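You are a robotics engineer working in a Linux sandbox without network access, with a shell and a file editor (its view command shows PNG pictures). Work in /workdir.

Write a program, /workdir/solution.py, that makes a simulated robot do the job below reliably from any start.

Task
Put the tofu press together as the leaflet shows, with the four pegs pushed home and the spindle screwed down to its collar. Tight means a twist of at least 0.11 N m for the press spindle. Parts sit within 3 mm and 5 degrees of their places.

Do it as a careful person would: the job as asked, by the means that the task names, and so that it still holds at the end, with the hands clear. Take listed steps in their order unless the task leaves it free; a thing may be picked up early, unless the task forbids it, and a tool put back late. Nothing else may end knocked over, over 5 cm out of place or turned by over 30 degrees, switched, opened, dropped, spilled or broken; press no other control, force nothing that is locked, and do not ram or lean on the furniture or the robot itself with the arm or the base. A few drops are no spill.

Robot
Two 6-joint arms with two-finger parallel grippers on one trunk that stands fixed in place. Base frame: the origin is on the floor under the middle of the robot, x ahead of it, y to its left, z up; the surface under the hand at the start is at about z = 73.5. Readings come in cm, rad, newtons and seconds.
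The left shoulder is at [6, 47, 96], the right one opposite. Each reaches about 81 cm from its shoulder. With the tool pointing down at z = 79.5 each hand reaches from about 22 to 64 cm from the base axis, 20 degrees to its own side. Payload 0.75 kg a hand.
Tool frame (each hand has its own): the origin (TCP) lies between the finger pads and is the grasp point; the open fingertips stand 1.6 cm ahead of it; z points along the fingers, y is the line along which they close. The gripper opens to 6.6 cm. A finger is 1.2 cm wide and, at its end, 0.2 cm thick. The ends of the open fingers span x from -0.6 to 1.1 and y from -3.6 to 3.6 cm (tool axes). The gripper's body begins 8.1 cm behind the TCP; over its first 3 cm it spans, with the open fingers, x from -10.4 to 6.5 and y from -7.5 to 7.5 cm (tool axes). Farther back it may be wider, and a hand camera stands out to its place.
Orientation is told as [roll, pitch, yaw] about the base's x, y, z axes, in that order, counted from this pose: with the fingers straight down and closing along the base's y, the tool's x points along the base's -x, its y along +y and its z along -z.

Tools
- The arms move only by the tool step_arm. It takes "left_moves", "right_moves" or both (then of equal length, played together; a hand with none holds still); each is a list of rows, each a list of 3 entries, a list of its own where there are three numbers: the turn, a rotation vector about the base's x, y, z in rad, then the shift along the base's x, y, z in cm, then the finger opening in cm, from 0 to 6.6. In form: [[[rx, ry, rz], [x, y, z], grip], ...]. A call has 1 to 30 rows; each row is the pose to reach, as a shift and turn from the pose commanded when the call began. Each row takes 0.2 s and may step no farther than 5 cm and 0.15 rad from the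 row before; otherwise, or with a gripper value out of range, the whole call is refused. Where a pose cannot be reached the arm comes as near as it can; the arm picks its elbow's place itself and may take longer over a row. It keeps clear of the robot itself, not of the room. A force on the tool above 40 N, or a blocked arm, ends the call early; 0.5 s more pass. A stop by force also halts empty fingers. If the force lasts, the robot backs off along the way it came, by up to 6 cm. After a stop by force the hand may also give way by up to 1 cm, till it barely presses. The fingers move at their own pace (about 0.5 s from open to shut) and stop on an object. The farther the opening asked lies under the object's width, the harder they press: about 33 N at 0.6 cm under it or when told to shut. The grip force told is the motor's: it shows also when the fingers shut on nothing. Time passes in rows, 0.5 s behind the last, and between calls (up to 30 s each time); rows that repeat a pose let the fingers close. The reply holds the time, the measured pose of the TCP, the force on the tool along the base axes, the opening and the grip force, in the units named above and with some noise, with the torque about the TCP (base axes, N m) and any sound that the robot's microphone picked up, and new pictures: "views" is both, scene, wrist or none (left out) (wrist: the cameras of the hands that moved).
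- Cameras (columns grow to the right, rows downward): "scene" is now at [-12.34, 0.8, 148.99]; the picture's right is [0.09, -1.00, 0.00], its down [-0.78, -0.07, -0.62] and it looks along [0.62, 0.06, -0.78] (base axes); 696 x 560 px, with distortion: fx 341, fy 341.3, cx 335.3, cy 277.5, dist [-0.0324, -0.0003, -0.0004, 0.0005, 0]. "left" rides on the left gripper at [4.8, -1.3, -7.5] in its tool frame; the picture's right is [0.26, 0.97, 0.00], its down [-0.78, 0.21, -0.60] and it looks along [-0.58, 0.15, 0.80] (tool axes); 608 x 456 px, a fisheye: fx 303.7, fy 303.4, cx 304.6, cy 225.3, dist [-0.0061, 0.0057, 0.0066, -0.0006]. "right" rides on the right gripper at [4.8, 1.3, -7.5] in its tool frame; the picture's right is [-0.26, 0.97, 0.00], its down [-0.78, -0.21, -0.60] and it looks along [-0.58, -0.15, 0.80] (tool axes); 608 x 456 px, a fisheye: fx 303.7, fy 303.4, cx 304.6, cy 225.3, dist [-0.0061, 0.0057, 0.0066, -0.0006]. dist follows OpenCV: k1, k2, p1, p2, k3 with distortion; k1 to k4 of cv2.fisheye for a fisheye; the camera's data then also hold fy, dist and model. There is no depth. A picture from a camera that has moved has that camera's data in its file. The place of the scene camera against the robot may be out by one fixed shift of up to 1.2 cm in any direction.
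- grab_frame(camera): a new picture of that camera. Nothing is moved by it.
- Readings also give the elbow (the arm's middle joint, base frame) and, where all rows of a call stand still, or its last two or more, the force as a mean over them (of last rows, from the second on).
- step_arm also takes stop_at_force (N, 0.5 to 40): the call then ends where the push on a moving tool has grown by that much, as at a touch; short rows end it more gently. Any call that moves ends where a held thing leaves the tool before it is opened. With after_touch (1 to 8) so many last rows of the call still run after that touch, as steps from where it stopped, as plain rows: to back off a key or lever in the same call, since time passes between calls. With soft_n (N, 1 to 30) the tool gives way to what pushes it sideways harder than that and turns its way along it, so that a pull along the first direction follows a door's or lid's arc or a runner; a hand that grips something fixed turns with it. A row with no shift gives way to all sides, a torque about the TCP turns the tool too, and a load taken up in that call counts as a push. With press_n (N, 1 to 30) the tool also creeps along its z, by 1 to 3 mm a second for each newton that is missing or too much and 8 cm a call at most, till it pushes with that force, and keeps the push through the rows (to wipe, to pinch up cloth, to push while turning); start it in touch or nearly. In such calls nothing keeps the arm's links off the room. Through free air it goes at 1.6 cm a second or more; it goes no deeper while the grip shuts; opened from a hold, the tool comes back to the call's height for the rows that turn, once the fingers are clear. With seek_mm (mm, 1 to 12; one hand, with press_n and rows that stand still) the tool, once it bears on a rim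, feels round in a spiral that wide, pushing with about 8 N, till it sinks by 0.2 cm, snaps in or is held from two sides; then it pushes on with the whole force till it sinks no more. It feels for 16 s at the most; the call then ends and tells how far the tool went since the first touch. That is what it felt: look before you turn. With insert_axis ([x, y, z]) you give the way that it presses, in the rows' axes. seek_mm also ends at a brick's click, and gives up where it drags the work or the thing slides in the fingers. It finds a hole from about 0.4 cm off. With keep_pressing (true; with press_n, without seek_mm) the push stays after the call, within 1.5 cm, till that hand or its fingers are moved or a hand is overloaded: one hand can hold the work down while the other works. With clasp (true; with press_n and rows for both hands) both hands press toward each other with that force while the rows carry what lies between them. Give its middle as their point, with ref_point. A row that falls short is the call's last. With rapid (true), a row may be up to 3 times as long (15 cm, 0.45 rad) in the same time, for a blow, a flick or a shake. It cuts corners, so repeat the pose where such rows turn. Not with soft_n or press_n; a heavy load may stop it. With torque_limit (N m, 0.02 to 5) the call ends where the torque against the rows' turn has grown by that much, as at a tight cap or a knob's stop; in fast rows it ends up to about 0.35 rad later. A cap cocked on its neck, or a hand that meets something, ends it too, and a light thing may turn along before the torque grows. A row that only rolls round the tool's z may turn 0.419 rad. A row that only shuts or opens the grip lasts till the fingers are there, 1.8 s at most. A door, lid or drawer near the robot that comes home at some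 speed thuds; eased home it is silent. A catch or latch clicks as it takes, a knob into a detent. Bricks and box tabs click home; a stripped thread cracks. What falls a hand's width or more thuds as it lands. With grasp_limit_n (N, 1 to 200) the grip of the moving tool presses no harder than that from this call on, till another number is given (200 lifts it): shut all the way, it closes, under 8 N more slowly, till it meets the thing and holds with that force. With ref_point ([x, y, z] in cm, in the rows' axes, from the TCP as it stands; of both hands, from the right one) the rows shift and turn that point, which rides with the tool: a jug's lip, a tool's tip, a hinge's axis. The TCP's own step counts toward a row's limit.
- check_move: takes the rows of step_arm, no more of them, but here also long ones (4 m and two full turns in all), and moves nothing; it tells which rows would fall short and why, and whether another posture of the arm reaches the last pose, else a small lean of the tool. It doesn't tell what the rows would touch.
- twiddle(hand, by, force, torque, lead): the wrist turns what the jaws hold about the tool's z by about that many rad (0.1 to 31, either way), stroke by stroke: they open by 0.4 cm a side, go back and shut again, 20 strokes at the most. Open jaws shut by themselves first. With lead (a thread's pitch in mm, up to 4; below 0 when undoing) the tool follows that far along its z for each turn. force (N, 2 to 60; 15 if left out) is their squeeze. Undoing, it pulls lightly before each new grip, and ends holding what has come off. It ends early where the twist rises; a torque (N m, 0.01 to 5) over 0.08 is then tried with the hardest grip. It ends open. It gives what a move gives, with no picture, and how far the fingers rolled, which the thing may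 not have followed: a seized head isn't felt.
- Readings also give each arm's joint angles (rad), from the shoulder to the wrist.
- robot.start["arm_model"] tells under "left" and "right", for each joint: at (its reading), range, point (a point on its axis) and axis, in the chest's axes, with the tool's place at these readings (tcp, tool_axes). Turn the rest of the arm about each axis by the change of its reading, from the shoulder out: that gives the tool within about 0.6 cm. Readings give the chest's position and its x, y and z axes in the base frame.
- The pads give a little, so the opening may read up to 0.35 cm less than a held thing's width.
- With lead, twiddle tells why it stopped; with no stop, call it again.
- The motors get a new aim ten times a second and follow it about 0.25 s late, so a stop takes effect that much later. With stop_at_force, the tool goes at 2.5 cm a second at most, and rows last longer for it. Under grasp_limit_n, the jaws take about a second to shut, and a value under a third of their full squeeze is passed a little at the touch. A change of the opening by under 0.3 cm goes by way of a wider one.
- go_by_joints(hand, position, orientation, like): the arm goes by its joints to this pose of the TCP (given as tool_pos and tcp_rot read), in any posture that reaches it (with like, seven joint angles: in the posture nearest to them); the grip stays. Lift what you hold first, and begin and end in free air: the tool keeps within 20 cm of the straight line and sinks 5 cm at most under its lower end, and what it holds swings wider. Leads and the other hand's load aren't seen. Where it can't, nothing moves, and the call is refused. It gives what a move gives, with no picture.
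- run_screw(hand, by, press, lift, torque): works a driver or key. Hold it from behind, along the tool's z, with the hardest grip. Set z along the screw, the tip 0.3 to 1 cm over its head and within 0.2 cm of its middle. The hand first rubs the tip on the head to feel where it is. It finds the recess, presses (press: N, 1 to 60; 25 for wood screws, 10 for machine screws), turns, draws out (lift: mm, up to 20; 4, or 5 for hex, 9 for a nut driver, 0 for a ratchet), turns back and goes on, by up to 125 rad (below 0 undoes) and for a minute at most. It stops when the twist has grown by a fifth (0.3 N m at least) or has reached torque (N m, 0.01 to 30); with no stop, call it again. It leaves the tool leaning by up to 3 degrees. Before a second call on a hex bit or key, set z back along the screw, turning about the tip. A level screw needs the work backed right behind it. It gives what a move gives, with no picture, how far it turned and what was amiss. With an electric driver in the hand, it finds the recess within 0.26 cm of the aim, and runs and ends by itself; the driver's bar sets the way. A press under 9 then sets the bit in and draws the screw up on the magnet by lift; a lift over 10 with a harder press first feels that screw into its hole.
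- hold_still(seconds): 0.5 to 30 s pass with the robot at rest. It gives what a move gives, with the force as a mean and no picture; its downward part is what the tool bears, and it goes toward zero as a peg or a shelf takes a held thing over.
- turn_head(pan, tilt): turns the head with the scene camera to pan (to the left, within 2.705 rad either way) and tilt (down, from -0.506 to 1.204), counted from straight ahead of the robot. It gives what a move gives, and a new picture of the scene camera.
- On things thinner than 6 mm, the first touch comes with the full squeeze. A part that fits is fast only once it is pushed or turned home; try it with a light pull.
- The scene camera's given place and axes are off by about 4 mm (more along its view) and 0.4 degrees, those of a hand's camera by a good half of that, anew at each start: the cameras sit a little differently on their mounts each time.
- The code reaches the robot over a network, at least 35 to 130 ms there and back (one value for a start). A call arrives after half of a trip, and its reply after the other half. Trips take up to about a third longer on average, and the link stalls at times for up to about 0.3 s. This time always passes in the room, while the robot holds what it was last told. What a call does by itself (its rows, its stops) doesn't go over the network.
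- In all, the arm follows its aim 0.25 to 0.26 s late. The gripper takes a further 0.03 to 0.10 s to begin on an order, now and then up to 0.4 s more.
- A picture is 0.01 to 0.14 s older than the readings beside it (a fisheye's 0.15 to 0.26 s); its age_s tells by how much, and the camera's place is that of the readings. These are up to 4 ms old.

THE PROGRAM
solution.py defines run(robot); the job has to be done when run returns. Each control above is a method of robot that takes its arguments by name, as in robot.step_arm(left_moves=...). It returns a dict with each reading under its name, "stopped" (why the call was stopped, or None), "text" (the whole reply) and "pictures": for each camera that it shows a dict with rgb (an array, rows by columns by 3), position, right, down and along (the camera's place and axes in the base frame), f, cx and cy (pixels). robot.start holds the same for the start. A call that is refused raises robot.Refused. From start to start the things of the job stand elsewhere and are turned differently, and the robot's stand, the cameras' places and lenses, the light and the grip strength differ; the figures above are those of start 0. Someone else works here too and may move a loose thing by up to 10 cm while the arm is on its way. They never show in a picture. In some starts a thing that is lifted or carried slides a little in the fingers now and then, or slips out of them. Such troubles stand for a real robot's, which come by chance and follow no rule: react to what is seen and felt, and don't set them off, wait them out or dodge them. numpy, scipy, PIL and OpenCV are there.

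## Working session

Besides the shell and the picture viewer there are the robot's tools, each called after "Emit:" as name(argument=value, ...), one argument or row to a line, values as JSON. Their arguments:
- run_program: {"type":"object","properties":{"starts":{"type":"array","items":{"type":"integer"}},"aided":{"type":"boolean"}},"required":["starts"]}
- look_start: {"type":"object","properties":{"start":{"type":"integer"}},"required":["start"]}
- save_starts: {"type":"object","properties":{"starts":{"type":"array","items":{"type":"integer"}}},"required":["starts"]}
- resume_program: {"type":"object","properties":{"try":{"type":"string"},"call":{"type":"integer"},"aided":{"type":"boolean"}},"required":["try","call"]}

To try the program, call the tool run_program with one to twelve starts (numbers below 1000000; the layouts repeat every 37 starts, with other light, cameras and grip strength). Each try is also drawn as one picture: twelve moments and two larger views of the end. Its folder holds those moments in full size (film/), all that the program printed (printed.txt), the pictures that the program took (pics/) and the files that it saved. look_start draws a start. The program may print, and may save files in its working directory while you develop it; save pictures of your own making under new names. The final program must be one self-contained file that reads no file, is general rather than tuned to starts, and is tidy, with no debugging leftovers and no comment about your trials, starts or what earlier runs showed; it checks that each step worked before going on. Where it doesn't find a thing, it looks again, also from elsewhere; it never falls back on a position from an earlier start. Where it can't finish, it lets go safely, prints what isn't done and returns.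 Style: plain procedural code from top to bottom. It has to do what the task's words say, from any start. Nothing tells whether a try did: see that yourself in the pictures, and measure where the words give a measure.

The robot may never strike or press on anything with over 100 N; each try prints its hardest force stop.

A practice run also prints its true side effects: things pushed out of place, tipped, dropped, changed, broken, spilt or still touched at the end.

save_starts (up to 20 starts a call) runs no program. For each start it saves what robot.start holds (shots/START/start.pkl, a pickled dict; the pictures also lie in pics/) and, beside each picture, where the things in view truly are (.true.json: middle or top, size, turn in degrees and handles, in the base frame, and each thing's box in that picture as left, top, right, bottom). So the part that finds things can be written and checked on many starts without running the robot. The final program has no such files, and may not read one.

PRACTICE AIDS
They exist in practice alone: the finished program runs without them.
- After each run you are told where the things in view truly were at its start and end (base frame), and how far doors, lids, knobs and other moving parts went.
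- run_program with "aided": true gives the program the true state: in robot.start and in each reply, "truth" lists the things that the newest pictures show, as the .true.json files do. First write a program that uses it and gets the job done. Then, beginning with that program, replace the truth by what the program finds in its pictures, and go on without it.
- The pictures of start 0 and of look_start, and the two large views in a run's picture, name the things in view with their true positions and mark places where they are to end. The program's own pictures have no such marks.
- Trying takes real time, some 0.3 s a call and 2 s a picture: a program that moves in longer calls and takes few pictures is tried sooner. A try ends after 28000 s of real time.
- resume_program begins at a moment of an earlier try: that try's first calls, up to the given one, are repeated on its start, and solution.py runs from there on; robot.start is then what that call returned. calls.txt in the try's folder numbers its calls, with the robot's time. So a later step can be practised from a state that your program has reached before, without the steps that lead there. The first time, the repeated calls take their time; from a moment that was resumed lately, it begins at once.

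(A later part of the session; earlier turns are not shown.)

```bash
cd /workdir; cat src/50_plan.py
```

```text
# ---------------------------------------------------------------- clearance and routes

FAR = 3.0
STANDOFF = 5.0
WIDE = 6.6
JOINT_PACE = np.array([1.5, 1.5, 1.3, 1.0, 1.0, 1.0])


def body_distance(name, points):
    """Signed distance from points, in a body's axes, to the body."""
    body, least = model(name), np.full(points.shape[:-1], 1e3)
    for into_solid, half, is_round in zip(inv(body["frames"]), body["half"], body["round"]):
        local = np.abs(at(into_solid, points))
        if is_round:
            local[..., X], local[..., Y] = norm(local[..., :2]), 0
        beyond = local - half
        least = np.minimum(least, norm(np.maximum(beyond, 0)) + np.minimum(beyond.max(-1), 0))
    return least


def balls_gap(centres, radii, others, other_radii):
    """Per ball, the gap to the nearest of the other balls."""
    squared = norm(centres)[..., None] ** 2 + norm(others) ** 2 - 2 * centres @ others.T
    return (np.sqrt(np.abs(squared)) - other_radii).min(-1) - radii


def clearance(hand, q, opening, skip=None, other=None, load=None):
    """The least gap, up to FAR, between an arm at many postures and the bodies.

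    One body may be skipped, the other arm may be taken in at given postures, and a load (a
    part's pose in the tool's axes) makes the skipped part ride along.
    """
    centres, radii = arm_balls(hand, q, opening)
    if load is not None:
        points = at(tool_pose(hand, q) @ load, model(skip)["points"][::4])
        centres, radii = np.concatenate([centres, points], -2), np.r_[radii, np.zeros(points.shape[-2])]
    radii = np.broadcast_to(radii, centres.shape[:-1])
    gap = np.minimum(FAR, np.maximum(centres[..., X] - 17, centres[..., Z] - 84) - radii)
    for name in bodies():
        if name != skip:
            local, edge = at(inv(pose_of(name)), centres), model(name)["points"]
            near = (norm(local - np.clip(local, edge.min(0), edge.max(0))) < radii + FAR) | (name == "mat")
            gap[near] = np.minimum(gap[near], body_distance(name, local[near]) - radii[near])
    for other_q in [] if other is None else other:
        others, other_radii = arm_balls(OTHER[hand], other_q, ARMS[OTHER[hand]]["width"])
        near = norm(centres - np.clip(centres, others.min(0), others.max(0))) < radii + FAR + 4
        gap[near] = np.minimum(gap[near], balls_gap(centres[near], radii[near], others, other_radii))
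    return gap.min(-1)


def room(hand, q, opening, other=None):
    """The clearance of a hand and what it holds, with the other arm where it stands."""
    name = held_by(hand)
    other = [posture(OTHER[hand])] if other is None else other
    return clearance(hand, q, opening, name, other, LOCAL[name] if name else None)


def route(hand, goal, opening):
    """Postures through which an arm gets clear of everything to a goal; None if none are found."""
    ends = np.array([posture(hand), goal])
    end_gaps = room(hand, ends, opening)

    def is_clear(q):
        away = 8 * norm((q[:, None] - ends) * JOINT_PACE)
        return room(hand, q, opening) > np.minimum(1.8, (np.minimum(end_gaps, 1.2) - 0.45 + away / 4).min(1))

    raised = joints_for(hand, shift(grid([0], [0], (4, 8, 14)))[:, None] @ tool_pose(hand, ends)).reshape(-1, 6)
    between = ends[0] + RANDOM.uniform(-0.1, 1.1, (60, 1)) * (ends[1] - ends[0])
    between += RANDOM.normal([0, -0.2, 0, 0, 0, 0], [0.15, 0.2, 0.25, 0.15, 0.25, 0.15], between.shape)
    nodes = np.clip(np.vstack([raised, ends - [0, 0.25, 0, 0, 0, 0], between]), JOINT_LOW, JOINT_HIGH)
    nodes = np.vstack([ends, nodes[is_clear(nodes)]])
    lengths, checked = norm((nodes[:, None] - nodes) * JOINT_PACE) + 0.1, set()
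    for _ in range(150):
        previous = dijkstra(lengths, indices=1, return_predecessors=True)[1]
        if previous[0] < 0:
            break
        path = [0]
        while path[-1] != 1:
            path.append(previous[path[-1]])
        for a, b in zip(path, path[1:]):
            if (a, b) not in checked and not is_clear(np.linspace(nodes[a], nodes[b], int(20 * lengths[a, b]))).all():
                lengths[a, b] = lengths[b, a] = np.inf
                break
            checked.add((a, b))
        else:
            return nodes[path]
    return None


# ---------------------------------------------------------------- grasps

# Per kind: the point between the pads, the axis along which they close, the width, and a penalty.
GRIPS = {
    "bed": [((SOCKET_X + x, 0, 4.7), Y, 3.68, 0) for x in (0, 1.6)],
    "upright": [((0, 0, z), axis, 2 if axis == Y else 3 if z < SHOULDER_Z else 1.8, abs(z - 9) / 10)
                for z in (4.5, 8.5, 11.5, 15) for axis in (X, Y)],
    "slat": [((0, y, z), X, 4.6, y / 5 + z - 1.2) for y in (0, 1.4, 2.7) for z in (1.25, 1.5)],
    "long side": [((x, 0, 4.8), Y, 1.1, x / 8) for x in (0, 1.5, 3, 4.6)] + [((2, 0.7, 3), Z, 6, 3)],
    "short side": [((x, 0, 4.8), Y, 1.1, x / 8) for x in (0, 2.3, 4.6)] + [((2, 0.7, 3), Z, 6, 3)],
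    "lid": [((x, 0, 4.1), Y, 2.8, x / 5) for x in (0, 1.9)] + [((0, 0, 4.2), X, 6, 1.5)]
           + [((4.9, 0, 0.55), Z, 1.1, 2), ((0, 3.4, 0.55), Z, 1.1, 2)],
    "beam": [((x, 0, 1.35), Y, 3.6, x * x / 30) for x in (0, 2.5, 5, 8)] + [((3, 0.6, 1.1), Z, 2.2, 2)],
    "block": [((0, 0, z), Y, 3.6, abs(z - 2.5)) for z in (1.8, 2.5, 3.0)],
    "peg": [((0, 0, z), Y, 1.6, z - 5.8) for z in (5.8, 6.15)] + [((0, 0, z), Y, 0.8, 0.5) for z in (1.2, 3.4)],
    "spindle": [((0, 0, 7.6), Y, KNOB_WIDTH, 0), ((0, 0, 5.3), Y, 2.62, 1), ((0, 0, 1.8), Y, 1.5, 0.7)],
}


def grasps_of(name):
    """Tool poses in a part's axes, per symmetry and grasp, with each grasp's width and penalty."""
    rows = []
    for point, axis, width, penalty in GRIPS[PARTS[name]]:
        closing = shift(point) @ (turn(Z, -PI / 2), EYE, turn(X, PI / 2))[axis]
        tools = (closing @ turn(Y, np.arange(36) * PI / 18)[:, None] @ turns(2) @ inv(shift(PAD))).reshape(-1, 4, 4)
        centres, radii = hand_balls("left", width + 0.1)
        free = (body_distance(name, at(tools, centres)) > radii).all(1)
        rows += [(tool, width, penalty) for tool in tools[free]]
    tools, widths, penalties = (np.array(column) for column in zip(*rows))
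    return symmetries(name)[:, None] @ tools, widths, penalties


GRASPS = {kind: grasps_of(name) for name, kind in PARTS.items() if kind in GRIPS}


def strain(q):
    """A penalty for postures near a stretched elbow, a straight wrist or a joint limit."""
    near = np.maximum(0, JOINT_LOW + 0.35 - q) ** 2 + np.maximum(0, q - JOINT_HIGH + 0.2) ** 2
    return 25 * near.sum(-1) + 0.05 * (np.abs(q[..., 3]) + np.abs(q[..., 5]))


def holding_costs(hand, name, poses, tools, widths, slack=0, standoff=STANDOFF):
    """The cost of holding a part by each grasp through the poses, gripping or letting go at the first.

    With slack, a grasp that the hand already has may come a little nearer to things and to the joints' limits.
    """
    backs = [poses[0] @ tools @ shift((0, 0, -distance)) for distance in (standoff / 2, standoff)]
    reach = np.array([pose @ tools for pose in poses] + backs)
    q, costs = joints_for(hand, reach), np.full(tools.shape[:-2], np.inf)
    able = (leeway(q).min(0) > 0.04 - 0.06 * slack) & (np.ptp(q, axis=0).max(-1) < 2.6) & (reach[0, ..., Z, Z] < 0.4)
    if able.any():
        q, openings = q[:, able], np.broadcast_to(widths + 0.6, able.shape)[able]
        gaps = np.full(able.sum(), FAR)
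        for some in q:
            free = gaps > 0.04
            gaps[free] = np.minimum(gaps[free], clearance(hand, some[free], openings[free], name) + 0.2 * slack)
        costs[able] = np.where(gaps > 0.04, strain(q).max(0) + 0.25 / (np.abs(gaps) + 0.1), np.inf)
    return costs


def picking_costs(hand, name, tools, widths):
    return holding_costs(hand, name, [pose_of(name), shift(4 * UP) @ pose_of(name)], tools, widths)


def placing_costs(hand, name, job, tools, widths, slack=0):
    """The cost of placing a part by each grasp; from the mould's parts the fingers can also leave upward."""
    poses = goal_of(job) @ shift([(0, 0, job["floor"] + 0.1 * slack * job["depth"]), (0, 0, job["hover"])])
    costs = holding_costs(hand, name, poses, tools, widths, slack)
    if job["kind"] in ("slat", "long side", "short side", "lid"):
        costs = np.minimum(costs, 1 + holding_costs(hand, name, poses, tools, widths, slack, standoff=0))
    return costs


def hover_pose(name, job):
    """The tool's pose from which a held part is best placed; None if its grasp does not allow that."""
    hand, tools = PARENT[name], symmetries(name) @ inv(LOCAL[name])
    costs = placing_costs(hand, name, job, tools, ARMS[hand]["holding"], slack=1)
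    return goal_of(job) @ shift((0, 0, job["hover"])) @ tools[costs.argmin()] if costs.min() < np.inf else None


def jaw_opening(hand, name, tool, width):
    """The widest opening with which a hand can come to a grasp or leave it."""
    q = joints_for(hand, tool @ shift(grid([0], [0], (0, -1.5, -3, -STANDOFF))))
    openings = np.minimum(WIDE, width + np.array([3, 2.2, 1.6, 1.1, 0.7]))
    gaps = np.array([clearance(hand, q, opening, name, [posture(OTHER[hand])]) for opening in openings])
    return openings[np.argmax((gaps > np.minimum(0.5, gaps[-1] - 0.1)).all(1))]


MEETINGS = (shift(grid((36, 44), (-10, 0, 10), (92, 100, 108)))[:, None]
            @ from_step(np.c_[np.zeros((150, 3)), Rotation.random(150, random_state=0).as_rotvec()])).reshape(-1, 4, 4)


def plan_handover(name, giver, given, given_width, taken, taken_width):
    """The cost and the part's pose for passing it from one grasp to another."""
    taker, backs = OTHER[giver], shift(grid([0], [0], (0, -2.5, -STANDOFF)))
    (centres, radii), (others, other_radii) = hand_balls(giver, given_width + 0.9), hand_balls(taker, taken_width + 0.9)
    gap = min(balls_gap(at(given @ backs, centres), radii, at(taken, others), other_radii).min(),
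              balls_gap(at(taken @ backs, others), other_radii, at(given, centres), radii).min())
    if gap > 0.25:
        giving = joints_for(giver, MEETINGS @ given)
        poses, giving = MEETINGS[leeway(giving) > 0.25], giving[leeway(giving) > 0.25]
        taking = joints_for(taker, poses @ taken)
        costs = strain(giving) + strain(taking) + poses[:, Z, 3] / 30 - 3 + np.abs(poses[:, Y, 3]) / 100
        for k in np.argsort(costs + 99 * (leeway(taking) < 0.25))[:25]:
            one, two = joints_for(giver, poses[k] @ given @ backs), joints_for(taker, poses[k] @ taken @ backs)
            if (leeway(np.vstack([one, two])).min() > 0.1
                    and clearance(giver, one, WIDE, name, load=inv(given)).min() > 2.5
                    and clearance(taker, two, WIDE, name).min() > 2.5):
                return costs[k] + 0.5 / gap, poses[k]
    return np.inf, None


def best_handover(name, giver, given, widths, costs, taking_costs):
    """The cheapest pair of a giver's and a taker's grasp: cost, both their indices, and the part's pose."""
    tools, taken_widths, _ = GRASPS[PARTS[name]]
    facing = np.einsum("ai,sgi->asg", given[:, :3, Z], tools[..., :3, Z])
    apart = norm(given[:, None, None, :3, 3] - tools[..., :3, 3])
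    rough = costs[:, None, None] + taking_costs + 99 * (facing > 0.05 * apart + 0.1)
    rough = rough + 0.5 * facing + 2 / (apart + 0.3) + RANDOM.uniform(0, 1, rough.shape)
    best, tried = (np.inf, None, None, None), 0
    for a, s, g in zip(*np.unravel_index(np.argsort(rough, axis=None)[:600], rough.shape)):
        if rough[a, s, g] > 90 or tried > 12:
            break
        cost, pose = plan_handover(name, giver, given[a], widths[a], tools[s, g], taken_widths[g])
        tried += cost < np.inf
        if cost + costs[a] + taking_costs[g] < best[0]:
            best = (cost + costs[a] + taking_costs[g], a, (s, g), pose)
    return best


def final_costs(hand, name, job):
    """Per grasp, the cost of placing a part with it."""
    tools, widths, penalties = GRASPS[PARTS[name]]
    return placing_costs(hand, name, job, tools, widths).min(0) + penalties


def relay_costs(hand, name, job):
    """For some of a hand's grasps, the cost of passing a part on to a grasp of the other that suits the job."""
    tools, widths, penalties = GRASPS[PARTS[name]]
    suiting, costs = final_costs(OTHER[hand], name, job), np.full(len(widths), np.inf)
    for some in np.array_split(RANDOM.permutation(len(widths)), 12):
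        cost, a, _, _ = best_handover(name, hand, tools[0, some], widths[some], penalties[some], suiting)
        if a is not None:
            costs[some[a]] = cost
    return costs


def plan_pick(job, names, variety):
    """The part to fetch for a job, the hand, its grasp and the grasp's width; variety lets other grasps win.

    The grasp suits the job, or suits passing the part to the other hand for it; None if none does.
    """
    tools, widths, penalties = GRASPS[job["kind"]]
    placing = {hand: final_costs(hand, names[0], job) for hand in HANDS}
    chance = penalties + RANDOM.uniform(0, variety, tools.shape[:2])
    picking = {(name, hand): picking_costs(hand, name, tools, widths) + chance for name in names for hand in HANDS}
    least, best = np.inf, None
    for (name, hand), costs in picking.items():
        total = costs + placing[hand]
        s, g = np.unravel_index(total.argmin(), total.shape)
        if total[s, g] < least:
            least, best = total[s, g], (hand, name, tools[s, g], widths[g])
    for (name, hand), costs in sorted(picking.items(), key=lambda item: item[1].min()):
        if costs.min() + placing[OTHER[hand]].min() + 3 < least:
            order = np.argsort(costs + RANDOM.uniform(0, 1, costs.shape), axis=None)[:40]
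            s, g = np.unravel_index(order, costs.shape)
            cost, a, _, _ = best_handover(name, hand, tools[s, g], widths[g], costs[s, g], placing[OTHER[hand]])
            if cost + 1.5 < least:
                least, best = cost + 1.5, (hand, name, tools[s[a], g[a]], widths[g[a]])
    return best


def easiest_pick(name, hand, variety):
    """A hand's easiest grasp on a part, its width, and that grasp as far askew as the arm needs it; None if none."""
    tools, widths, penalties = GRASPS[PARTS[name]]
    pads = inv(pose_of(name)) @ shift((pose_of(name) @ tools @ shift(PAD))[..., :3, 3])
    least, best = np.inf, None
    for size, way in grid(np.arange(0, 0.8 if PARTS[name] == "upright" else 0.4, 0.15), BOTH)[1:]:
        skewed = pads @ turn(Z, size * way) @ inv(pads) @ tools
        costs = picking_costs(hand, name, skewed, widths + min(1.2, 4 * size)) + penalties + 6 * size
        s, g = np.unravel_index((costs + RANDOM.uniform(0, variety, costs.shape)).argmin(), costs.shape)
        if costs[s, g] < least:
            least, best = costs[s, g], (tools[s, g], widths[g], skewed[s, g])
    return best


POKE_OPENING, POKE_RUN = 0.4, 3.2


def plan_poke(name, job):
    """The hand, and its pose in a peg's axes, that has the nearly shut fingertips on the end of the peg's head."""
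    heading, tilt, roll = grid(np.arange(16) * PI / 8, np.arange(0.1, 1.15, 0.2), np.arange(16) * PI / 8).T
    tools = turn(Z, heading) @ turn(Y, PI - tilt) @ turn(Z, roll)
    foremost = at(tools, grid((-0.5, 0.5), np.multiply(BOTH, 0.25 + POKE_OPENING / 2), [0]))[..., Z].min(1)
    tools = shift(np.outer(PEG_LENGTH - foremost, UP)) @ tools @ inv(shift(FINGERTIP))
    poses = goal_of(job) @ shift(grid([0], [0], (-0.2, misfit(name, job)[0] + POKE_RUN)))
    costs = np.array([holding_costs(hand, name, poses, tools, 1.0, standoff=0) + tilt ** 2 for hand in HANDS])
    k, g = np.unravel_index((costs + RANDOM.uniform(0, 0.3, costs.shape)).argmin(), costs.shape)
    if costs[k, g] == np.inf:
        raise RuntimeError("no fingertip can get at the peg")
    return HANDS[k], tools[g]


def is_grippable(name):
    return min(picking_costs(hand, name, *GRASPS[PARTS[name]][:2]).min() for hand in HANDS) < 2.5


def is_placeable(name, job):
    return min(final_costs(hand, name, job).min() for hand in HANDS) < np.inf


def without(name, test):
    """A test's outcome if a part were not there."""
    parent = PARENT.pop(name)
    outcome = test()
    PARENT[name] = parent
    return outcome


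# ---------------------------------------------------------------- making room

WORK_SPOT = shift((48, 3, 0)) @ turn(Z, -PI / 2)


def bed_frame():
    """The bed's pose, with its y pointing away from the robot."""
    bed = pose_of("bed")
    return bed @ turn(Z, PI * (bed[X, Y] < 0))


def bed_excess():
    """How far the bed stands outside the region in which the arms reach all of its seats."""
    bed = bed_frame()
    far_side = min(norm((at(bed, np.array([[-17 * SIDE[hand], LONG_Y, 0]]))[0] - shoulder(hand))[:2]) for hand in HANDS)
    return max(far_side - 55.8, abs(bed[X, 3] - 48) - 5.5, abs(bed[Y, 3]) - 14, 20 * (abs(bed[X, X]) - 0.3))


def floor_gaps(name, poses):
    """Per pose, the gap between a part's footprint and the other loose things; -1 off the free mat."""
    mat, body = pose_of("mat"), model(name)
    feet = at(inv(mat) @ poses, np.vstack([body["points"][::6], body["cloud"][::4]])) * [1, 1, 0] + UP
    gaps = [body_distance(other, at(inv(pose_of(other)) @ mat, feet)).min(-1)
            for other in bodies() if other != name and PARENT[other] == "mat"]
    return np.where(np.abs(body_distance("mat", feet) - 1).max(-1) < 0.5, np.min(gaps, 0), -1)


def presses_on(name):
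    """Tool poses, in a part's axes, that have the fingertips just over the middle of its top."""
    points = at(pose_of(name), model(name)["points"])
    top = np.r_[(points.min(0) + points.max(0))[:2] / 2, points[:, Z].max() + 0.3]
    heading, tilt, roll = grid(np.arange(36) * PI / 18, np.arange(0, 1.1, 0.15), (0, PI)).T
    tips = shift(top + np.outer(0.85 * np.sin(tilt), UP)) @ turn(Z, heading) @ turn(Y, PI - tilt) @ turn(Z, roll)
    return inv(pose_of(name)) @ tips @ inv(shift(FINGERTIP))


def plan_slide(name, suits):
    """The shortest free slide over the mat after which a test holds: hand, grasp, width and the part's steps.

    The bed is gripped by a socket. Any other part is dragged under the fingertips, so it turns
    only slowly and may lag behind.
    """
    start, resting, dragged = pose_of(name), LOCAL[name], name != "bed"
    tools, width = (presses_on(name), 0) if dragged else (GRASPS["bed"][0].reshape(-1, 4, 4), GRASPS["bed"][1][0])
    centre = inv(start) @ shift(at(start, model(name)["cloud"]).mean(0))
    offsets = np.unique(np.outer(BOTH, (0, 1, 2, 3.5, 5, 7, 10, 14, 18)))
    moves = grid(offsets, offsets, [0], [0], [0], np.unique(np.outer(BOTH, (0, 0.1, 0.2, 0.45, 0.7))))
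    moves = moves[norm(moves[:, :2]) >= dragged * np.maximum(5, 15 * np.abs(moves[:, 5]))]
    moves = moves[floor_gaps(name, start @ centre @ from_step(moves) @ inv(centre)) > 0.4]

    def suits_after(step):
        LOCAL[name] = resting @ step
        good, LOCAL[name] = suits(), resting
        return good

    for move in sorted(moves[moves.any(1)], key=lambda move: norm(move * [1, 1, 0, 0, 0, 15]))[:900]:
        steps = centre @ from_step(np.outer(np.linspace(0, 1, 16), move)) @ inv(centre)
        if floor_gaps(name, start @ steps[4::3]).min() > 0.3 and all(map(suits_after, steps[[15, 12][:1 + dragged]])):
            costs = np.array([holding_costs(hand, name, start @ steps[::5], tools, width) for hand in HANDS])
            k, g = np.unravel_index(costs.argmin(), costs.shape)
            if costs[k, g] < np.inf:
                return HANDS[k], tools[g], width, steps
    return None


def onward_costs(name, job, poses):
    """Per resting pose, how hard it is to pick a part up there again, at best in a grasp that suits its job."""
    (tools, _, penalties), costs = GRASPS[PARTS[name]], np.full(len(poses), 9.0)
    for hand in HANDS:
        placing = np.minimum(final_costs(hand, name, job), 4 + penalties)
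        some = np.argsort(placing + RANDOM.uniform(0, 0.5, len(placing)))[:16]
        reach = poses[:, None, None] @ tools[::-(-len(tools) // 6), some]
        q = joints_for(hand, reach)
        unable = (leeway(q) < 0.05) | (reach[..., Z, Z] > -0.45)
        costs = np.minimum(costs, (strain(q) + placing[some] + 9 * unable).min((1, 2)))
    return costs


def plan_rest(job, hand, name, grasp, width):
    """The cost and the pose, on a free part of the mat elsewhere, for setting a part down from a grasp."""
    spots = pose_of("mat") @ shift(grid(np.arange(-24, 13, 2), np.arange(-42, 43, 2), [0]))
    spots = spots[norm((spots - pose_of(name))[:, :2, 3]) > 8]
    for bed in () if "lower right peg" in FITTED else (WORK_SPOT, bed_frame()):
        spots = spots[np.abs((inv(bed) @ spots)[:, X, 3]) > 20]
    for rest in resting_poses(name):
        twins = rest @ symmetries(name)
        poses = spots @ turns(12)[:, None] @ twins[(twins @ grasp)[:, Z, Z].argmin()]
        poses = poses[leeway(joints_for(hand, poses @ grasp)) > 0.05]
        gaps = np.concatenate([floor_gaps(name, some) for some in np.array_split(poses, 8)])
        poses, gaps = poses[gaps > 0.6], gaps[gaps > 0.6]
        costs = 3 / np.minimum(gaps, 5) + onward_costs(name, job, poses)
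        for some in np.array_split(np.argsort(costs), 8):
            total = costs[some] + holding_costs(hand, name, [EYE, shift(4 * UP)], poses[some] @ grasp, width)
            if np.isfinite(total).any():
                return total.min(), poses[some[total.argmin()]]
    return np.inf, None


# ---------------------------------------------------------------- viewpoints

def plan_view(hand, groups, distances, tilts, other=None, across=None):
    """A posture from which a hand's camera shows most of each group of points; None if there is none.

    The other arm may go through the given postures; a view square to the given lines is preferred.
    The hand stays higher than any part that has not been found yet.
    """
    centre = np.mean([group.mean(0) for group in groups], 0)
    heading, tilt, roll, distance = grid(np.arange(24) * PI / 12, tilts, np.arange(12) * PI / 6, distances).T
    views = (shift(centre) @ turn(Z, heading) @ turn(Y, PI - tilt) @ turn(Z, roll)
             @ shift(np.outer(distance, (0, 0, -1))) @ turn(X, -0.33))
    mount, now = LOCAL[hand + " camera"], posture(hand)
    q = joints_for(hand, views @ inv(mount))
    q = np.vstack([now, RANDOM.permutation(q[leeway(q) > 0.08])[:300]])
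    centres, radii = arm_balls(hand, q, WIDE)
    lowest = pose_of("mat")[Z, 3] + max([model(name)["points"][:, Z].max() + 3 for name in unknown_parts()], default=0)
    q = q[(room(hand, q, WIDE, other) > 2) & ((centres[..., Z] - radii).min(1) > lowest)][:70]
    points, parts = np.vstack(groups), np.cumsum([len(group) for group in groups])[:-1]
    solids, other_now, scores = solids_in(EYE, bodies()), posture(OTHER[hand]), []
    for candidate, view in zip(q, tool_pose(hand, q) @ mount):
        local = at(inv(view), points)
        rays, balls = unit(local), arms_before(hand, view, {hand: candidate, OTHER[hand]: other_now})
        depth = np.minimum(cast(dict(solids, frames=inv(view) @ solids["frames"]), rays)[0], arm_depth(balls, rays))
        shown = (depth > norm(local) - 0.1) & (np.abs(rays[:, :2]) < (0.8, 0.64)).all(1) & (rays[:, Z] > 0.55)
        shown = shown * np.minimum(1, min(distances) / norm(local)) ** 2
        score = np.prod([some.mean() + 0.02 for some in np.split(shown, parts)]) ** (1 / len(groups))
        for line in [] if across is None else across:
            score *= 0.3 + norm(np.cross(unit(centre - view[:3, 3]), unit(line)))
        scores.append(np.log(score) - 0.05 * norm(candidate - now) - 0.15 * (candidate != now).any())
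    return q[np.argmax(scores)] if scores else None
```

```bash
cd /workdir; cat src/40_vision.py; cat build.py; cat dev/tail.py dev/cap.py dev/drop.py; ls dev runs
```

```text
# ---------------------------------------------------------------- matching edges

def project(picture, points):
    """Pixels of points given in the camera's axes."""
    k, x, y, z = picture["dist"], points[..., X], points[..., Y], points[..., Z]
    if picture["model"] == "fisheye":
        off = np.hypot(x, y) + 1e-9
        angle = np.arctan2(off, z)
        a2 = angle * angle
        scale = angle * (1 + a2 * (k[0] + a2 * (k[1] + a2 * (k[2] + a2 * k[3])))) / off
        u, v = x * scale, y * scale
    else:
        x, y = x / z, y / z
        r2 = x * x + y * y
        scale = 1 + r2 * (k[0] + r2 * (k[1] + r2 * k[4]))
        u = x * scale + 2 * k[2] * x * y + k[3] * (r2 + 2 * x * x)
        v = y * scale + 2 * k[3] * x * y + k[2] * (r2 + 2 * y * y)
    return np.stack([picture["cx"] + picture["f"] * u, picture["cy"] + picture["fy"] * v], -1)


def in_frame(picture, points, pixels):
    height, width = picture["rgb"].shape[:2]
    return ((pixels > 4) & (pixels < (width - 5, height - 5))).all(-1) & (points[..., Z] > 0.53 * norm(points))


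def camera_pose(picture):
    return pose_of(picture["node"]) @ picture["offset"]


def prepare(picture, camera):
    """A picture with its linear colours and with the arms as its camera has them before it."""
    picture = dict(picture, camera=camera, node=camera + " camera", offset=EYE)
    picture["linear"] = cv2.GaussianBlur((picture["rgb"].astype(np.float32) / 255) ** 2.2, (0, 0), 0.6)
    picture["balls"] = arms_before(camera, camera_pose(picture), {hand: posture(hand) for hand in HANDS})
    return picture


def arms_before(camera, view, postures):
    """The balls of both arms in a camera's axes, without the one that the camera is in."""
    balls = []
    for hand in HANDS:
        centres, radii = arm_balls(hand, postures[hand], ARMS[hand]["width"])
        balls.append(np.c_[at(inv(view), centres), radii + (0.15 if hand == camera else 0.25)])
    balls = np.vstack(balls)
    return balls[norm(balls[:, :3]) > balls[:, 3] + 1]


def arm_depth(balls, rays):
    """How far each ray runs before it meets an arm."""
    along = rays @ balls[:, :3].T
    return np.where(along > np.sqrt(norm(balls[:, :3]) ** 2 - balls[:, 3] ** 2), along, 1e3).min(1)


def solids_in(view, names):
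    """The solids of the named bodies in a camera's axes."""
    solids = {key: np.concatenate([model(name)[key] for name in names]) for key in ("half", "round", "material")}
    solids["frames"] = np.concatenate([inv(view) @ pose_of(name) @ model(name)["frames"] for name in names])
    solids["material"] = np.r_[solids["material"], UNKNOWN]
    return solids


def cast(solids, rays, shrink=0.0):
    """Per ray from the camera: the distance to the first solid, and three times its number plus its face's axis."""
    half, centres = solids["half"] - shrink, solids["frames"][:, :3, 3]
    tangent = norm(centres) ** 2 - norm(half) ** 2
    ray, solid = np.nonzero(rays @ centres.T > np.where(tangent > 0, np.sqrt(np.abs(tangent)), -1e9))
    scaled = solids["frames"][:, :3, :3] / half[:, None]
    origin = -np.einsum("mi,mij->mj", centres, scaled)[solid]
    way = np.einsum("ni,nij->nj", rays[ray], scaled[solid]) + 1e-12
    middle, extent = -origin / way, 1 / np.abs(way)
    k = solids["round"][solid]
    speed = norm(way[k, :2]) ** 2
    nearest = -(origin[k, :2] * way[k, :2]).sum(1) / speed
    chord = nearest ** 2 - (norm(origin[k, :2]) ** 2 - 1) / speed
    middle[k, :2], extent[k, :2] = nearest[:, None], (np.sign(chord) * np.sqrt(np.abs(chord)))[:, None]
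    enter = middle - extent
    distance = enter.max(1)
    hits = np.nonzero((distance < (middle + extent).min(1)) & (distance > 0))[0]
    hits = hits[np.argsort(-distance[hits])]
    depth, face = np.full(len(rays), 1e3), np.full(len(rays), -3)
    depth[ray[hits]], face[ray[hits]] = distance[hits], 3 * solid[hits] + enter[hits].argmax(1)
    return depth, face


def finger_edges(opening):
    """Points and directions on the sharp edges of both fingers, in the tool's axes."""
    lines = np.array([[(-2.03, 0.52, -4), (-0.07, -0.01, 1.57)], [(-0.07, -0.01, 1.57), (0.92, -0.01, 1.555)],
                      [(0.92, 0.25, 1.555), (1.745, 1.945, -2.5)]])
    points, along = [], []
    for side, k in grid(BOTH, range(3)):
        start, end = (lines[k] + [0, opening / 2, 0]) * [1, side, 1]
        points.append(np.linspace(start, end, 14)[2:-2])
        along.append(np.tile(unit(end - start), (10, 1)))
    return np.vstack(points), np.vstack(along)


def outline(name, view):
    """A body's edges and the outlines of its round solids, in a camera's axes."""
    pose = inv(view) @ pose_of(name)
    if name in HANDS:
        points, along = finger_edges(ARMS[name]["width"])
        return at(pose, points), along @ pose[:3, :3].T
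    body = model(name)
    points, along = [at(pose, body["points"])], [body["along"] @ pose[:3, :3].T]
    wooden = body["round"] & (body["material"] >= PALE)
    for frame, (radius, _, half) in zip(pose @ body["frames"][wooden], body["half"][wooden]):
        eye = -frame[:3, 3] @ frame[:3, :3]
        heights = np.linspace(-half, half, 2 * max(1, int(half / 0.15)) + 1)[1::2]
        angles = np.arctan2(eye[Y], eye[X]) + np.multiply(BOTH, np.arccos(min(1, radius / norm(eye[:2]))))
        angle, height = grid(angles, heights).T
        points.append(at(frame, np.c_[radius * np.cos(angle), radius * np.sin(angle), height]))
        along.append(np.tile(frame[:3, Z], (len(angle), 1)))
    return np.vstack(points), np.vstack(along)


def expected_edges(picture, names):
    """The edge points of the named bodies that the picture should show."""
    view = camera_pose(picture)
    solids, outlines = solids_in(view, bodies()), [outline(name, view) for name in names]
    owner = np.concatenate([np.full(len(points), k) for k, (points, _) in enumerate(outlines)])
    points, along = (np.vstack(column) for column in zip(*outlines))
    pixels, rays, distance = project(picture, points), unit(points), norm(points)
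    finger = np.array([name in HANDS for name in names])[owner]
    own = np.array([name == picture["camera"] for name in names])[owner]
    k = np.nonzero(in_frame(picture, points, pixels) & (own | ~finger))[0]
    k = k[own[k] | (arm_depth(picture["balls"], rays[k]) > distance[k])]
    k = k[cast(solids, rays[k], 0.01)[0] > distance[k] - 0.005]
    points, pixels, across = points[k], pixels[k], unit(np.cross(rays[k], along[k]))
    tangent = 100 * (project(picture, points + 0.01 * along[k]) - pixels)
    normal = unit(tangent)[:, ::-1] * [-1, 1]
    scale = 100 * ((project(picture, points + 0.01 * across) - pixels) * normal).sum(1, keepdims=True) + 1e-9
    beside = unit(points + across / scale * np.array([-2.6, -0.3, 0.3, 2.6])[:, None, None])
    faces = cast(solids, beside.reshape(-1, 3))[1].reshape(4, -1)
    return dict(owner=owner[k], pixels=pixels, tangent=unit(tangent), normal=normal,
                slope=np.c_[across, np.cross(points, across)] * scale,
                materials=solids["material"][faces[[0, 3]] // 3] * ~own[k],
                length=np.minimum(1, norm(tangent) / 10),
                lone=own[k] | (faces[0] == faces[1]) & (faces[2] == faces[3]))


def edges_near(picture, edges, reach):
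    """Offsets and strengths of the picture's best edges across each expected edge point."""
    offsets = np.arange(-reach - 3, reach + 3.1, 0.5)
    profile = 0
    for aside in (-1.2, 0, 1.2):
        line = (edges["pixels"] + aside * edges["tangent"])[:, None] + offsets[:, None] * edges["normal"][:, None]
        profile += cv2.remap(picture["linear"], line.astype(np.float32), None, cv2.INTER_LINEAR,
                             borderMode=cv2.BORDER_REPLICATE) / 3
    rise, shade = norm(profile[:, 5:-3] - profile[:, 3:-5]), 255 * profile ** (1 / 2.2)
    contrast = (norm(shade[:, 5:-3] - shade[:, 3:-5]) / (shade[:, 4:-4, 1] + 25)) ** 2
    hue = np.log((shade[..., :1] + 6) / (shade[..., :0:-1] + 6))
    change = (COLOURS[edges["materials"][1], :2] - COLOURS[edges["materials"][0], :2])[:, None]
    telling = edges["materials"].all(0)[:, None] & (norm(change) > 0.4)
    agreement = np.clip(2.5 * ((hue[:, 8:] - hue[:, :-8]) * change).sum(2) / (norm(change) ** 2 + 1e-6), 0.05, 1)
    strength = contrast / (contrast + 0.08 ** 2) * np.where(telling, agreement, 0.7)
    strength = strength[:, 1:-1] * ((rise[:, 1:-1] > rise[:, :-2]) & (rise[:, 1:-1] >= rise[:, 2:]))
    row, best = np.arange(len(rise))[:, None], np.argsort(-strength, axis=1)[:, :4]
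    before, peak, after = rise[row, best], rise[row, best + 1], rise[row, best + 2]
    fine = 0.25 * np.clip((before - after) / (before - 2 * peak + after - 1e-9), -1, 1)
    return offsets[best + 5] + fine, strength[row, best]


def gather_edges(pictures, names, reach):
    """Expected and found edges of all pictures, and per picture and body how they move with the slots."""
    found, slopes = [], []
    located = [locate(name)[1] for name in names]
    for number, picture in enumerate(pictures):
        into_camera, own = adjoint(inv(camera_pose(picture))), locate(picture["node"])[1]
        slopes += [into_camera @ (slope - own) for slope in located]
        edges = expected_edges(picture, names)
        if len(edges["owner"]):
            found.append((edges["owner"] + number * len(names), edges["slope"], edges["length"], edges["lone"],
                          *edges_near(picture, edges, reach)))
    return [np.concatenate(column) for column in zip(*found)], np.array(slopes)


def fit(pictures, names, reaches=(12, 6, 3)):
    """Correct the estimate by the pictures' edges.

    Returns, per body, how much of its edges should show and the share of that which was found.
    """
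    total, seen, share = np.zeros(SIZE), np.zeros(len(names)), np.zeros(len(names))
    posterior = COVARIANCE
    for reach in reaches:
        found, slopes = gather_edges(pictures, names, reach)
        if not found:
            break
        group, slope, length, lone, offsets, strength = found
        member = (group == np.arange(len(slopes))[:, None]) * 1.0
        prior = (slopes @ COVARIANCE @ slopes.transpose(0, 2, 1))[group]
        spread = 1.5 * np.sqrt(np.abs(np.einsum("ni,nij,nj->n", slope, prior, slope)))
        outer = (slope[:, :, None] * slope[:, None]).reshape(-1, 36)
        weight = length * np.where(lone, 1, 0.3 if reach > 3 else 0.05)
        step = np.zeros(SIZE)
        for blur in np.geomspace(reach / 2, reach / 5, 6):
            sigma = np.clip(spread, 0.6, blur)
            miss = offsets - (slope * (slopes @ step)[group]).sum(1)[:, None]
            pull = strength * np.exp(-0.5 * (miss / sigma[:, None]) ** 2)
            match = pull.sum(1) / (pull.sum(1) + 0.12)
            shown, matched = member @ weight, member @ (weight * match)
            trust = np.clip((matched / (shown + 1.5) - (0.2 if reach <= 3 else 0)) / 0.2, 0, 1) / (1 + matched / 80)
            noise = weight * match * trust[group] / (1.6 * sigma) ** 2
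            aim = (pull * offsets).sum(1) / (pull.sum(1) + 1e-9)
            stacked = slopes.reshape(-1, SIZE).T
            information = stacked @ (((member * noise) @ outer).reshape(-1, 6, 6) @ slopes).reshape(-1, SIZE)
            posterior = np.linalg.solve(np.eye(SIZE) + COVARIANCE @ information, COVARIANCE)
            step = posterior @ (stacked @ ((member * (noise * aim)) @ slope).ravel() + information @ total) - total
        nudge(step)
        total += step
        seen = shown.reshape(len(pictures), -1).sum(0)
        share = matched.reshape(len(pictures), -1).sum(0) / (seen + 1e-9)
    COVARIANCE[:] = (posterior + posterior.T) / 2
    return dict(zip(names, zip(seen, share)))


import glob,sys
src=''.join(open(f).read() for f in sorted(glob.glob('/workdir/src/*.py'))).rstrip()+'\n'
open('/workdir/dev/sol.py','w').write(src)
if len(sys.argv)>1:
    open('/workdir/solution.py','w').write(src+''.join('\n\n'+open(f'/workdir/dev/{t}.py').read() for t in sys.argv[1:] if t!='final'))
print(src.count('\n'),'lines')
# ================= DEV ONLY =================
import pickle, time, traceback, copy, os, sys, builtins
cv2.setNumThreads(1)
np.set_printoptions(precision=2, suppress=True, linewidth=200)
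DEV = dict(n=0, t=0, job=None, pics=0, truth={}, resume=None, stop=None)
def dlog(*a):
    with open('log.txt', 'a') as f: builtins.print(f"{DEV['n']:4d} {DEV['t']:6.1f}", *a, file=f)
def ddump(fn, o):
    with open(fn, 'ab') as f: pickle.dump(o, f)
def print(*a):
    dlog('PRINT', *a)
    if sys.exc_info()[0] and not issubclass(sys.exc_info()[0], RuntimeError): dlog(traceback.format_exc())
    if 'ot done' in str(a[0]): builtins.print(*a)
def dstate():
    p, l, c = remember()
    return dict(parent=p, local=l, cov=c, arms=copy.deepcopy(ARMS), fitted=dict(FITTED), seats=dict(SEATS), n=DEV['n'], job=DEV['job'])
class Spy:
    def __init__(s, r): s.r = r; s.start = r.start; s.Refused = r.Refused
    def __getattr__(s, k):
        def call(**kw):
            o = getattr(s.r, k)(**kw); DEV['n'] += 1; DEV['t'] = o.get('t', DEV['t']); DEV['o'] = o if 't' in o else DEV.get('o')
            ddump('calls.pkl', dict(n=DEV['n'], k=k, kw=kw, who=sys._getframe(1).f_code.co_name, arms=copy.deepcopy(ARMS), r={a: b for a, b in o.items() if a != 'pictures'}))
            for c, p in (o.get('pictures') or {}).items():
                os.makedirs('p', exist_ok=True)
                pickle.dump(dict(cam=c, pic=dict(p, rgb=cv2.imencode('.jpg', p['rgb'][:, :, ::-1], [1, 96, cv2.IMWRITE_JPEG_SAMPLING_FACTOR, cv2.IMWRITE_JPEG_SAMPLING_FACTOR_444])[1]), state=dstate(), truth=o.get('truth')), open(f"p/{DEV['n']:04d}.pkl", 'wb'))
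            for l in o.get('text', '').split('\n'):
                if 'stops so far' not in l and any(w in l.lower() for w in ('sound', 'heard', 'micro', 'reach', 'stop', 'short', 'clear')): dlog('TEXT', l[:300])
            return o
        return call
def _wrap(name, after):
    f = globals()[name]
    def g(*a, **k):
        t = time.process_time(); o = f(*a, **k); after(o, time.process_time() - t, *a, **k); return o
    globals()[name] = g
def _mis():
    j = JOBS.get(DEV['job']); o = ''
    for n in PARTS:
        if j and n in PARENT and 'bed' in PARENT and PARTS[n] == j['kind'] and PARENT[n] != 'mat' and (n not in FITTED.values() or n == 'spindle'):
            e = to_step(inv(nearest_twin(n, goal_of(j))) @ pose_of(n))
            if norm(e[:3]) < 12: o += f" mis{e[:3]}{np.degrees(e[3:]).round(1)}"
    return o
def _follow(st, t, robot, hand, path, *a, **k):
    e = pose_of(hand)[:3, 3] - tool_pose(hand, np.array(path[-1]))[:3, 3]; f = sys._getframe(2); o = DEV['o']
    dlog(f"{f.f_back.f_code.co_name}.{f.f_code.co_name} {hand[0]} n{len(path)} e{e} F{o[hand + '_force']} M{o[hand + '_ft_torque']} w{o[hand + '_grip_width']}" + _mis() + (' STOPPED' if st else ''))
def _look(o, t, robot, *a, **k):
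    q = o[1]; j = JOBS.get(DEV['job'])
    dlog('LOOK', ''.join(p['camera'][0] for p in o[0]), f'{t:.1f}s', ' '.join(f"{n}:{a:.0f}/{b:.2f}" for n, (a, b) in q.items() if a > 8 and (b < .55 or n == 'bed' or j and PARTS.get(n) == j['kind'])), 'bed', to_step(LOCAL['bed'])[[0, 1, 5]] * [1, 1, 57.3] if 'bed' in PARENT else '', _mis())
_wrap('follow', _follow); _wrap('look', _look)
_wrap('regain', lambda o, t, name, *a: dlog('REGAIN', name, o))
_wrap('grip', lambda o, t, robot, hand, name, grasp, width, *a: dlog('GRIP', hand, name, 'w', ARMS[hand]['width'], width, 'at', grasp[:3, 3], 'z', grasp[:3, 2], 'tilt', int(np.degrees(np.arccos(-pose_of(hand)[2, 2]))), 'off', to_step(LOCAL[name] @ grasp)))
_wrap('survey', lambda o, t, *a: dlog('SURVEY', f'{t:.1f}s', {n: pose_of(n)[:3, 3].round(1).tolist() + [round(float(pose_of(n)[2, 2]), 1)] for n in bodies()}, [LOCAL[h + ' joints'] * 1000 for h in HANDS]))
_wrap('slide', lambda o, t, robot, name, hand, g, w, steps: dlog('SLID', name, hand, to_step(steps[-1]), pose_of(name)[:3, 3], np.degrees(to_step(pose_of(name))[5]).round()))
_carry_on, _run = carry_on, run
def carry_on(robot, step, job):
    if step is draw_bed_near and bed_excess() < 1: return True
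    if job['label'] == DEV['stop']: raise SystemError('stop')
    DEV['job'] = job['label']; dlog('JOB', step.__name__, job['label']); pickle.dump(dict(dstate(), t=DEV['t']), open(f"ck_{DEV['n']}.pkl", 'wb'))
    o = _carry_on(robot, step, job)
    if DEV.get('after'): DEV['after'](robot, step, job, o)
    return o
START = int(os.getcwd().split('start')[-1].split('_')[0]) if 'start' in os.getcwd() else -1
def run(robot):
    spy = Spy(robot); t0 = time.time()
    try:
        if robot.start['t'] > 1:
            import glob
            cks = [pickle.load(open(f, 'rb')) for f in glob.glob('/workdir/dev/resume/*.pkl')]
            s = min(cks, key=lambda s: sum(norm(s['arms'][h]['read'] - read_joints(robot.start, h)) for h in HANDS))
            restore((s['parent'], s['local'], s['cov'])); FITTED.update(s['fitted']); SEATS.update(s['seats']); DEV['n'] = s['n']
            for h in HANDS: ARMS[h].update(s['arms'][h])
            (DEV['resume'] or assemble)(spy); carry_on(spy, withdraw, dict(label='withdrawing')); print('Not done:', [l for l in JOBS if not is_in_place(l)])
        else: _run(spy)
    except Exception:
        dlog(traceback.format_exc()); builtins.print(traceback.format_exc()[-150:])
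    pickle.dump(dstate(), open('end.pkl', 'wb'))
    dlog('END', len(FITTED), f'wall {time.time() - t0:.0f} cpu {time.process_time():.0f}')
_send = send
def send(robot, *a, **k):
    if DEV['t'] > 2400 or time.process_time() > 600: raise SystemError('time')
    return _send(robot, *a, **k)
DROP = dict(left=None)
_rows_for = rows_for
def rows_for(hand, commands):
    rows = _rows_for(hand, commands)
    if held_by(hand) and DROP['left'] is not None:
        last = np.zeros(3)
        for k, r in enumerate(rows):
            DROP['left'] -= norm(np.array(r[1]) - last); last = np.array(r[1])
            if DROP['left'] < 0:
                DROP['cut'] = (hand, commands[:k + 3])
                rows = rows[:k + 3]
                for r in rows[k:]: r[2] = min(6.6, ARMS[hand]['width'] + 1.0)
                break
    return rows
_send2 = send
def send(robot, hand, commands, **k):
    o = _send2(robot, hand, commands, **k)
    if DROP.get('cut'):
        ARMS[hand]['command'] = DROP.pop('cut')[1][-1]; DROP['left'] = None; ARMS[hand]['grip'] = min(6.6, ARMS[hand]['width'] + 0.5)
        dlog('DROP', held_by(hand), pose_of(held_by(hand))[:3, 3]); lose(held_by(hand)); raise RuntimeError('slipped out (injected)')
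    return o
def assemble(robot):
    rng = np.random.default_rng(START)
    if START == 0:
        for q in ([0.96, 0.7, 0.6, -0.6, 1.45, -2.02], [0.96, 0.75, 0.5, -0.6, 1.5, -2.02], [0.96, 0.65, 0.72, -0.6, 1.4, -2.02]):
            q = np.array(q); travel(robot, 'right', q); dlog('JOB stretch', q[2])
            for _ in range(3): settle(robot, 'right', tool_pose('right', q), -UP, 0)
    for name in ['upright 1', 'peg 1', 'slat 1', 'long side 1', 'upright 2', 'lid', 'short side 1', 'block', 'beam', 'peg 3', 'spindle', 'slat 2']:
        if name not in PARENT: continue
        job = job_for(name); DEV['job'] = job['label']; dlog('JOB drop', name)
        try:
            pick = plan_pick(job, [name], 0)
            if not pick: continue
            take(robot, *pick); hand = pick[0]
            DROP['left'] = rng.uniform(2, 24)
            get_clear(robot, hand, [UP]); hover = hover_pose(name, job)
            if hover is None:
                taken, pose = best_handover(name, hand, inv(LOCAL[name])[None], [ARMS[hand]["holding"]], np.zeros(1), final_costs(OTHER[hand], name, job))[2:]
                hover = pose @ inv(LOCAL[name])
            travel(robot, hand, joints_for(hand, hover))
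            DROP['left'] = -1; rest(robot, hand, 3)
        except Exception as e:
            dlog('PRINT', repr(e))
        try:
            for hand in HANDS: get_clear(robot, hand, [-pose_of(hand)[:3, Z], UP])
            dlog('JOB search', name); survey(robot); dlog('FOUND', name, name in PARENT)
        except Exception as e:
            dlog('PRINT', repr(e))
    return False
dev:
a.png
an1.py
b.png
ba.pkl
ba.py
ba2.pkl
ba2.py
bg
c1.py
cam.py
cap.py
d2.py
d3.py
d4.py
dims.py
dr.py
dr2.py
drop.py
drops.pkl
dv.py
e1.py
e_tmp.py
ed.py
err.pkl
err.py
err2.py
exp1.py
exp2.py
fing.py
fr.py
furn.py
g1.py
geo0.py
grip.py
idx.py
index.pkl
j1.py
j10.pkl
j10.py
j11.py
j12.py
j13.py
j14.py
j2.py
j3.py
j4.py
j5.py
j6.py
j7.py
j8.py
j9.py
k1.py
k2.py
k3.py
k4.py
k5.py
l1.py
l2.py
lay.py
lg
lib0.py
lib1.py
o1.txt
o2.txt
q1.py
q10.py
q11.py
q12.py
q13.py
q14.py
q2.py
q3.py
q4.py
q5.py
q6.py
q7.py
q8.py
q9.py
s1.txt
s2.txt
sm.py
sol.py
sol_011.py
sp_a.pkl
sp_b.pkl
spindles.pkl
stop1.py
stub.py
sub1.py
sv.py
sv2.py
sv3.py
sv4.py
t1.py
t2.py
t3.py
t4.py
t5.py
tail.py
top.py
v1.py
v2.py
v3.py
v4.py
v5.py
vis0.py
vw.py
w1.py

runs:
003_start0
004_start0
005_start1
005_start2
005_start5
005_start6
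006_start0
006_start2
006_start3
006_start5
007_start0
007_start10
007_start2
007_start7
008_start2
009_start40
009_start43
009_start44
009_start47
009_start77
009_start81
009_start82
009_start84
010_start117
010_start154
010_start43
010_start6
010_start80
011_start41
011_start42
011_start49
011_start53
011_start55
011_start56
011_start58
011_start60
011_start63
011_start66
012_start0
012_start1
012_start11
012_start13
012_start14
012_start15
012_start17
012_start2
012_start20
012_start22
012_start9
013_start103
013_start37
013_start38
013_start59
013_start73
013_start78
014_start0
014_start2
014_start7
014_start9
```

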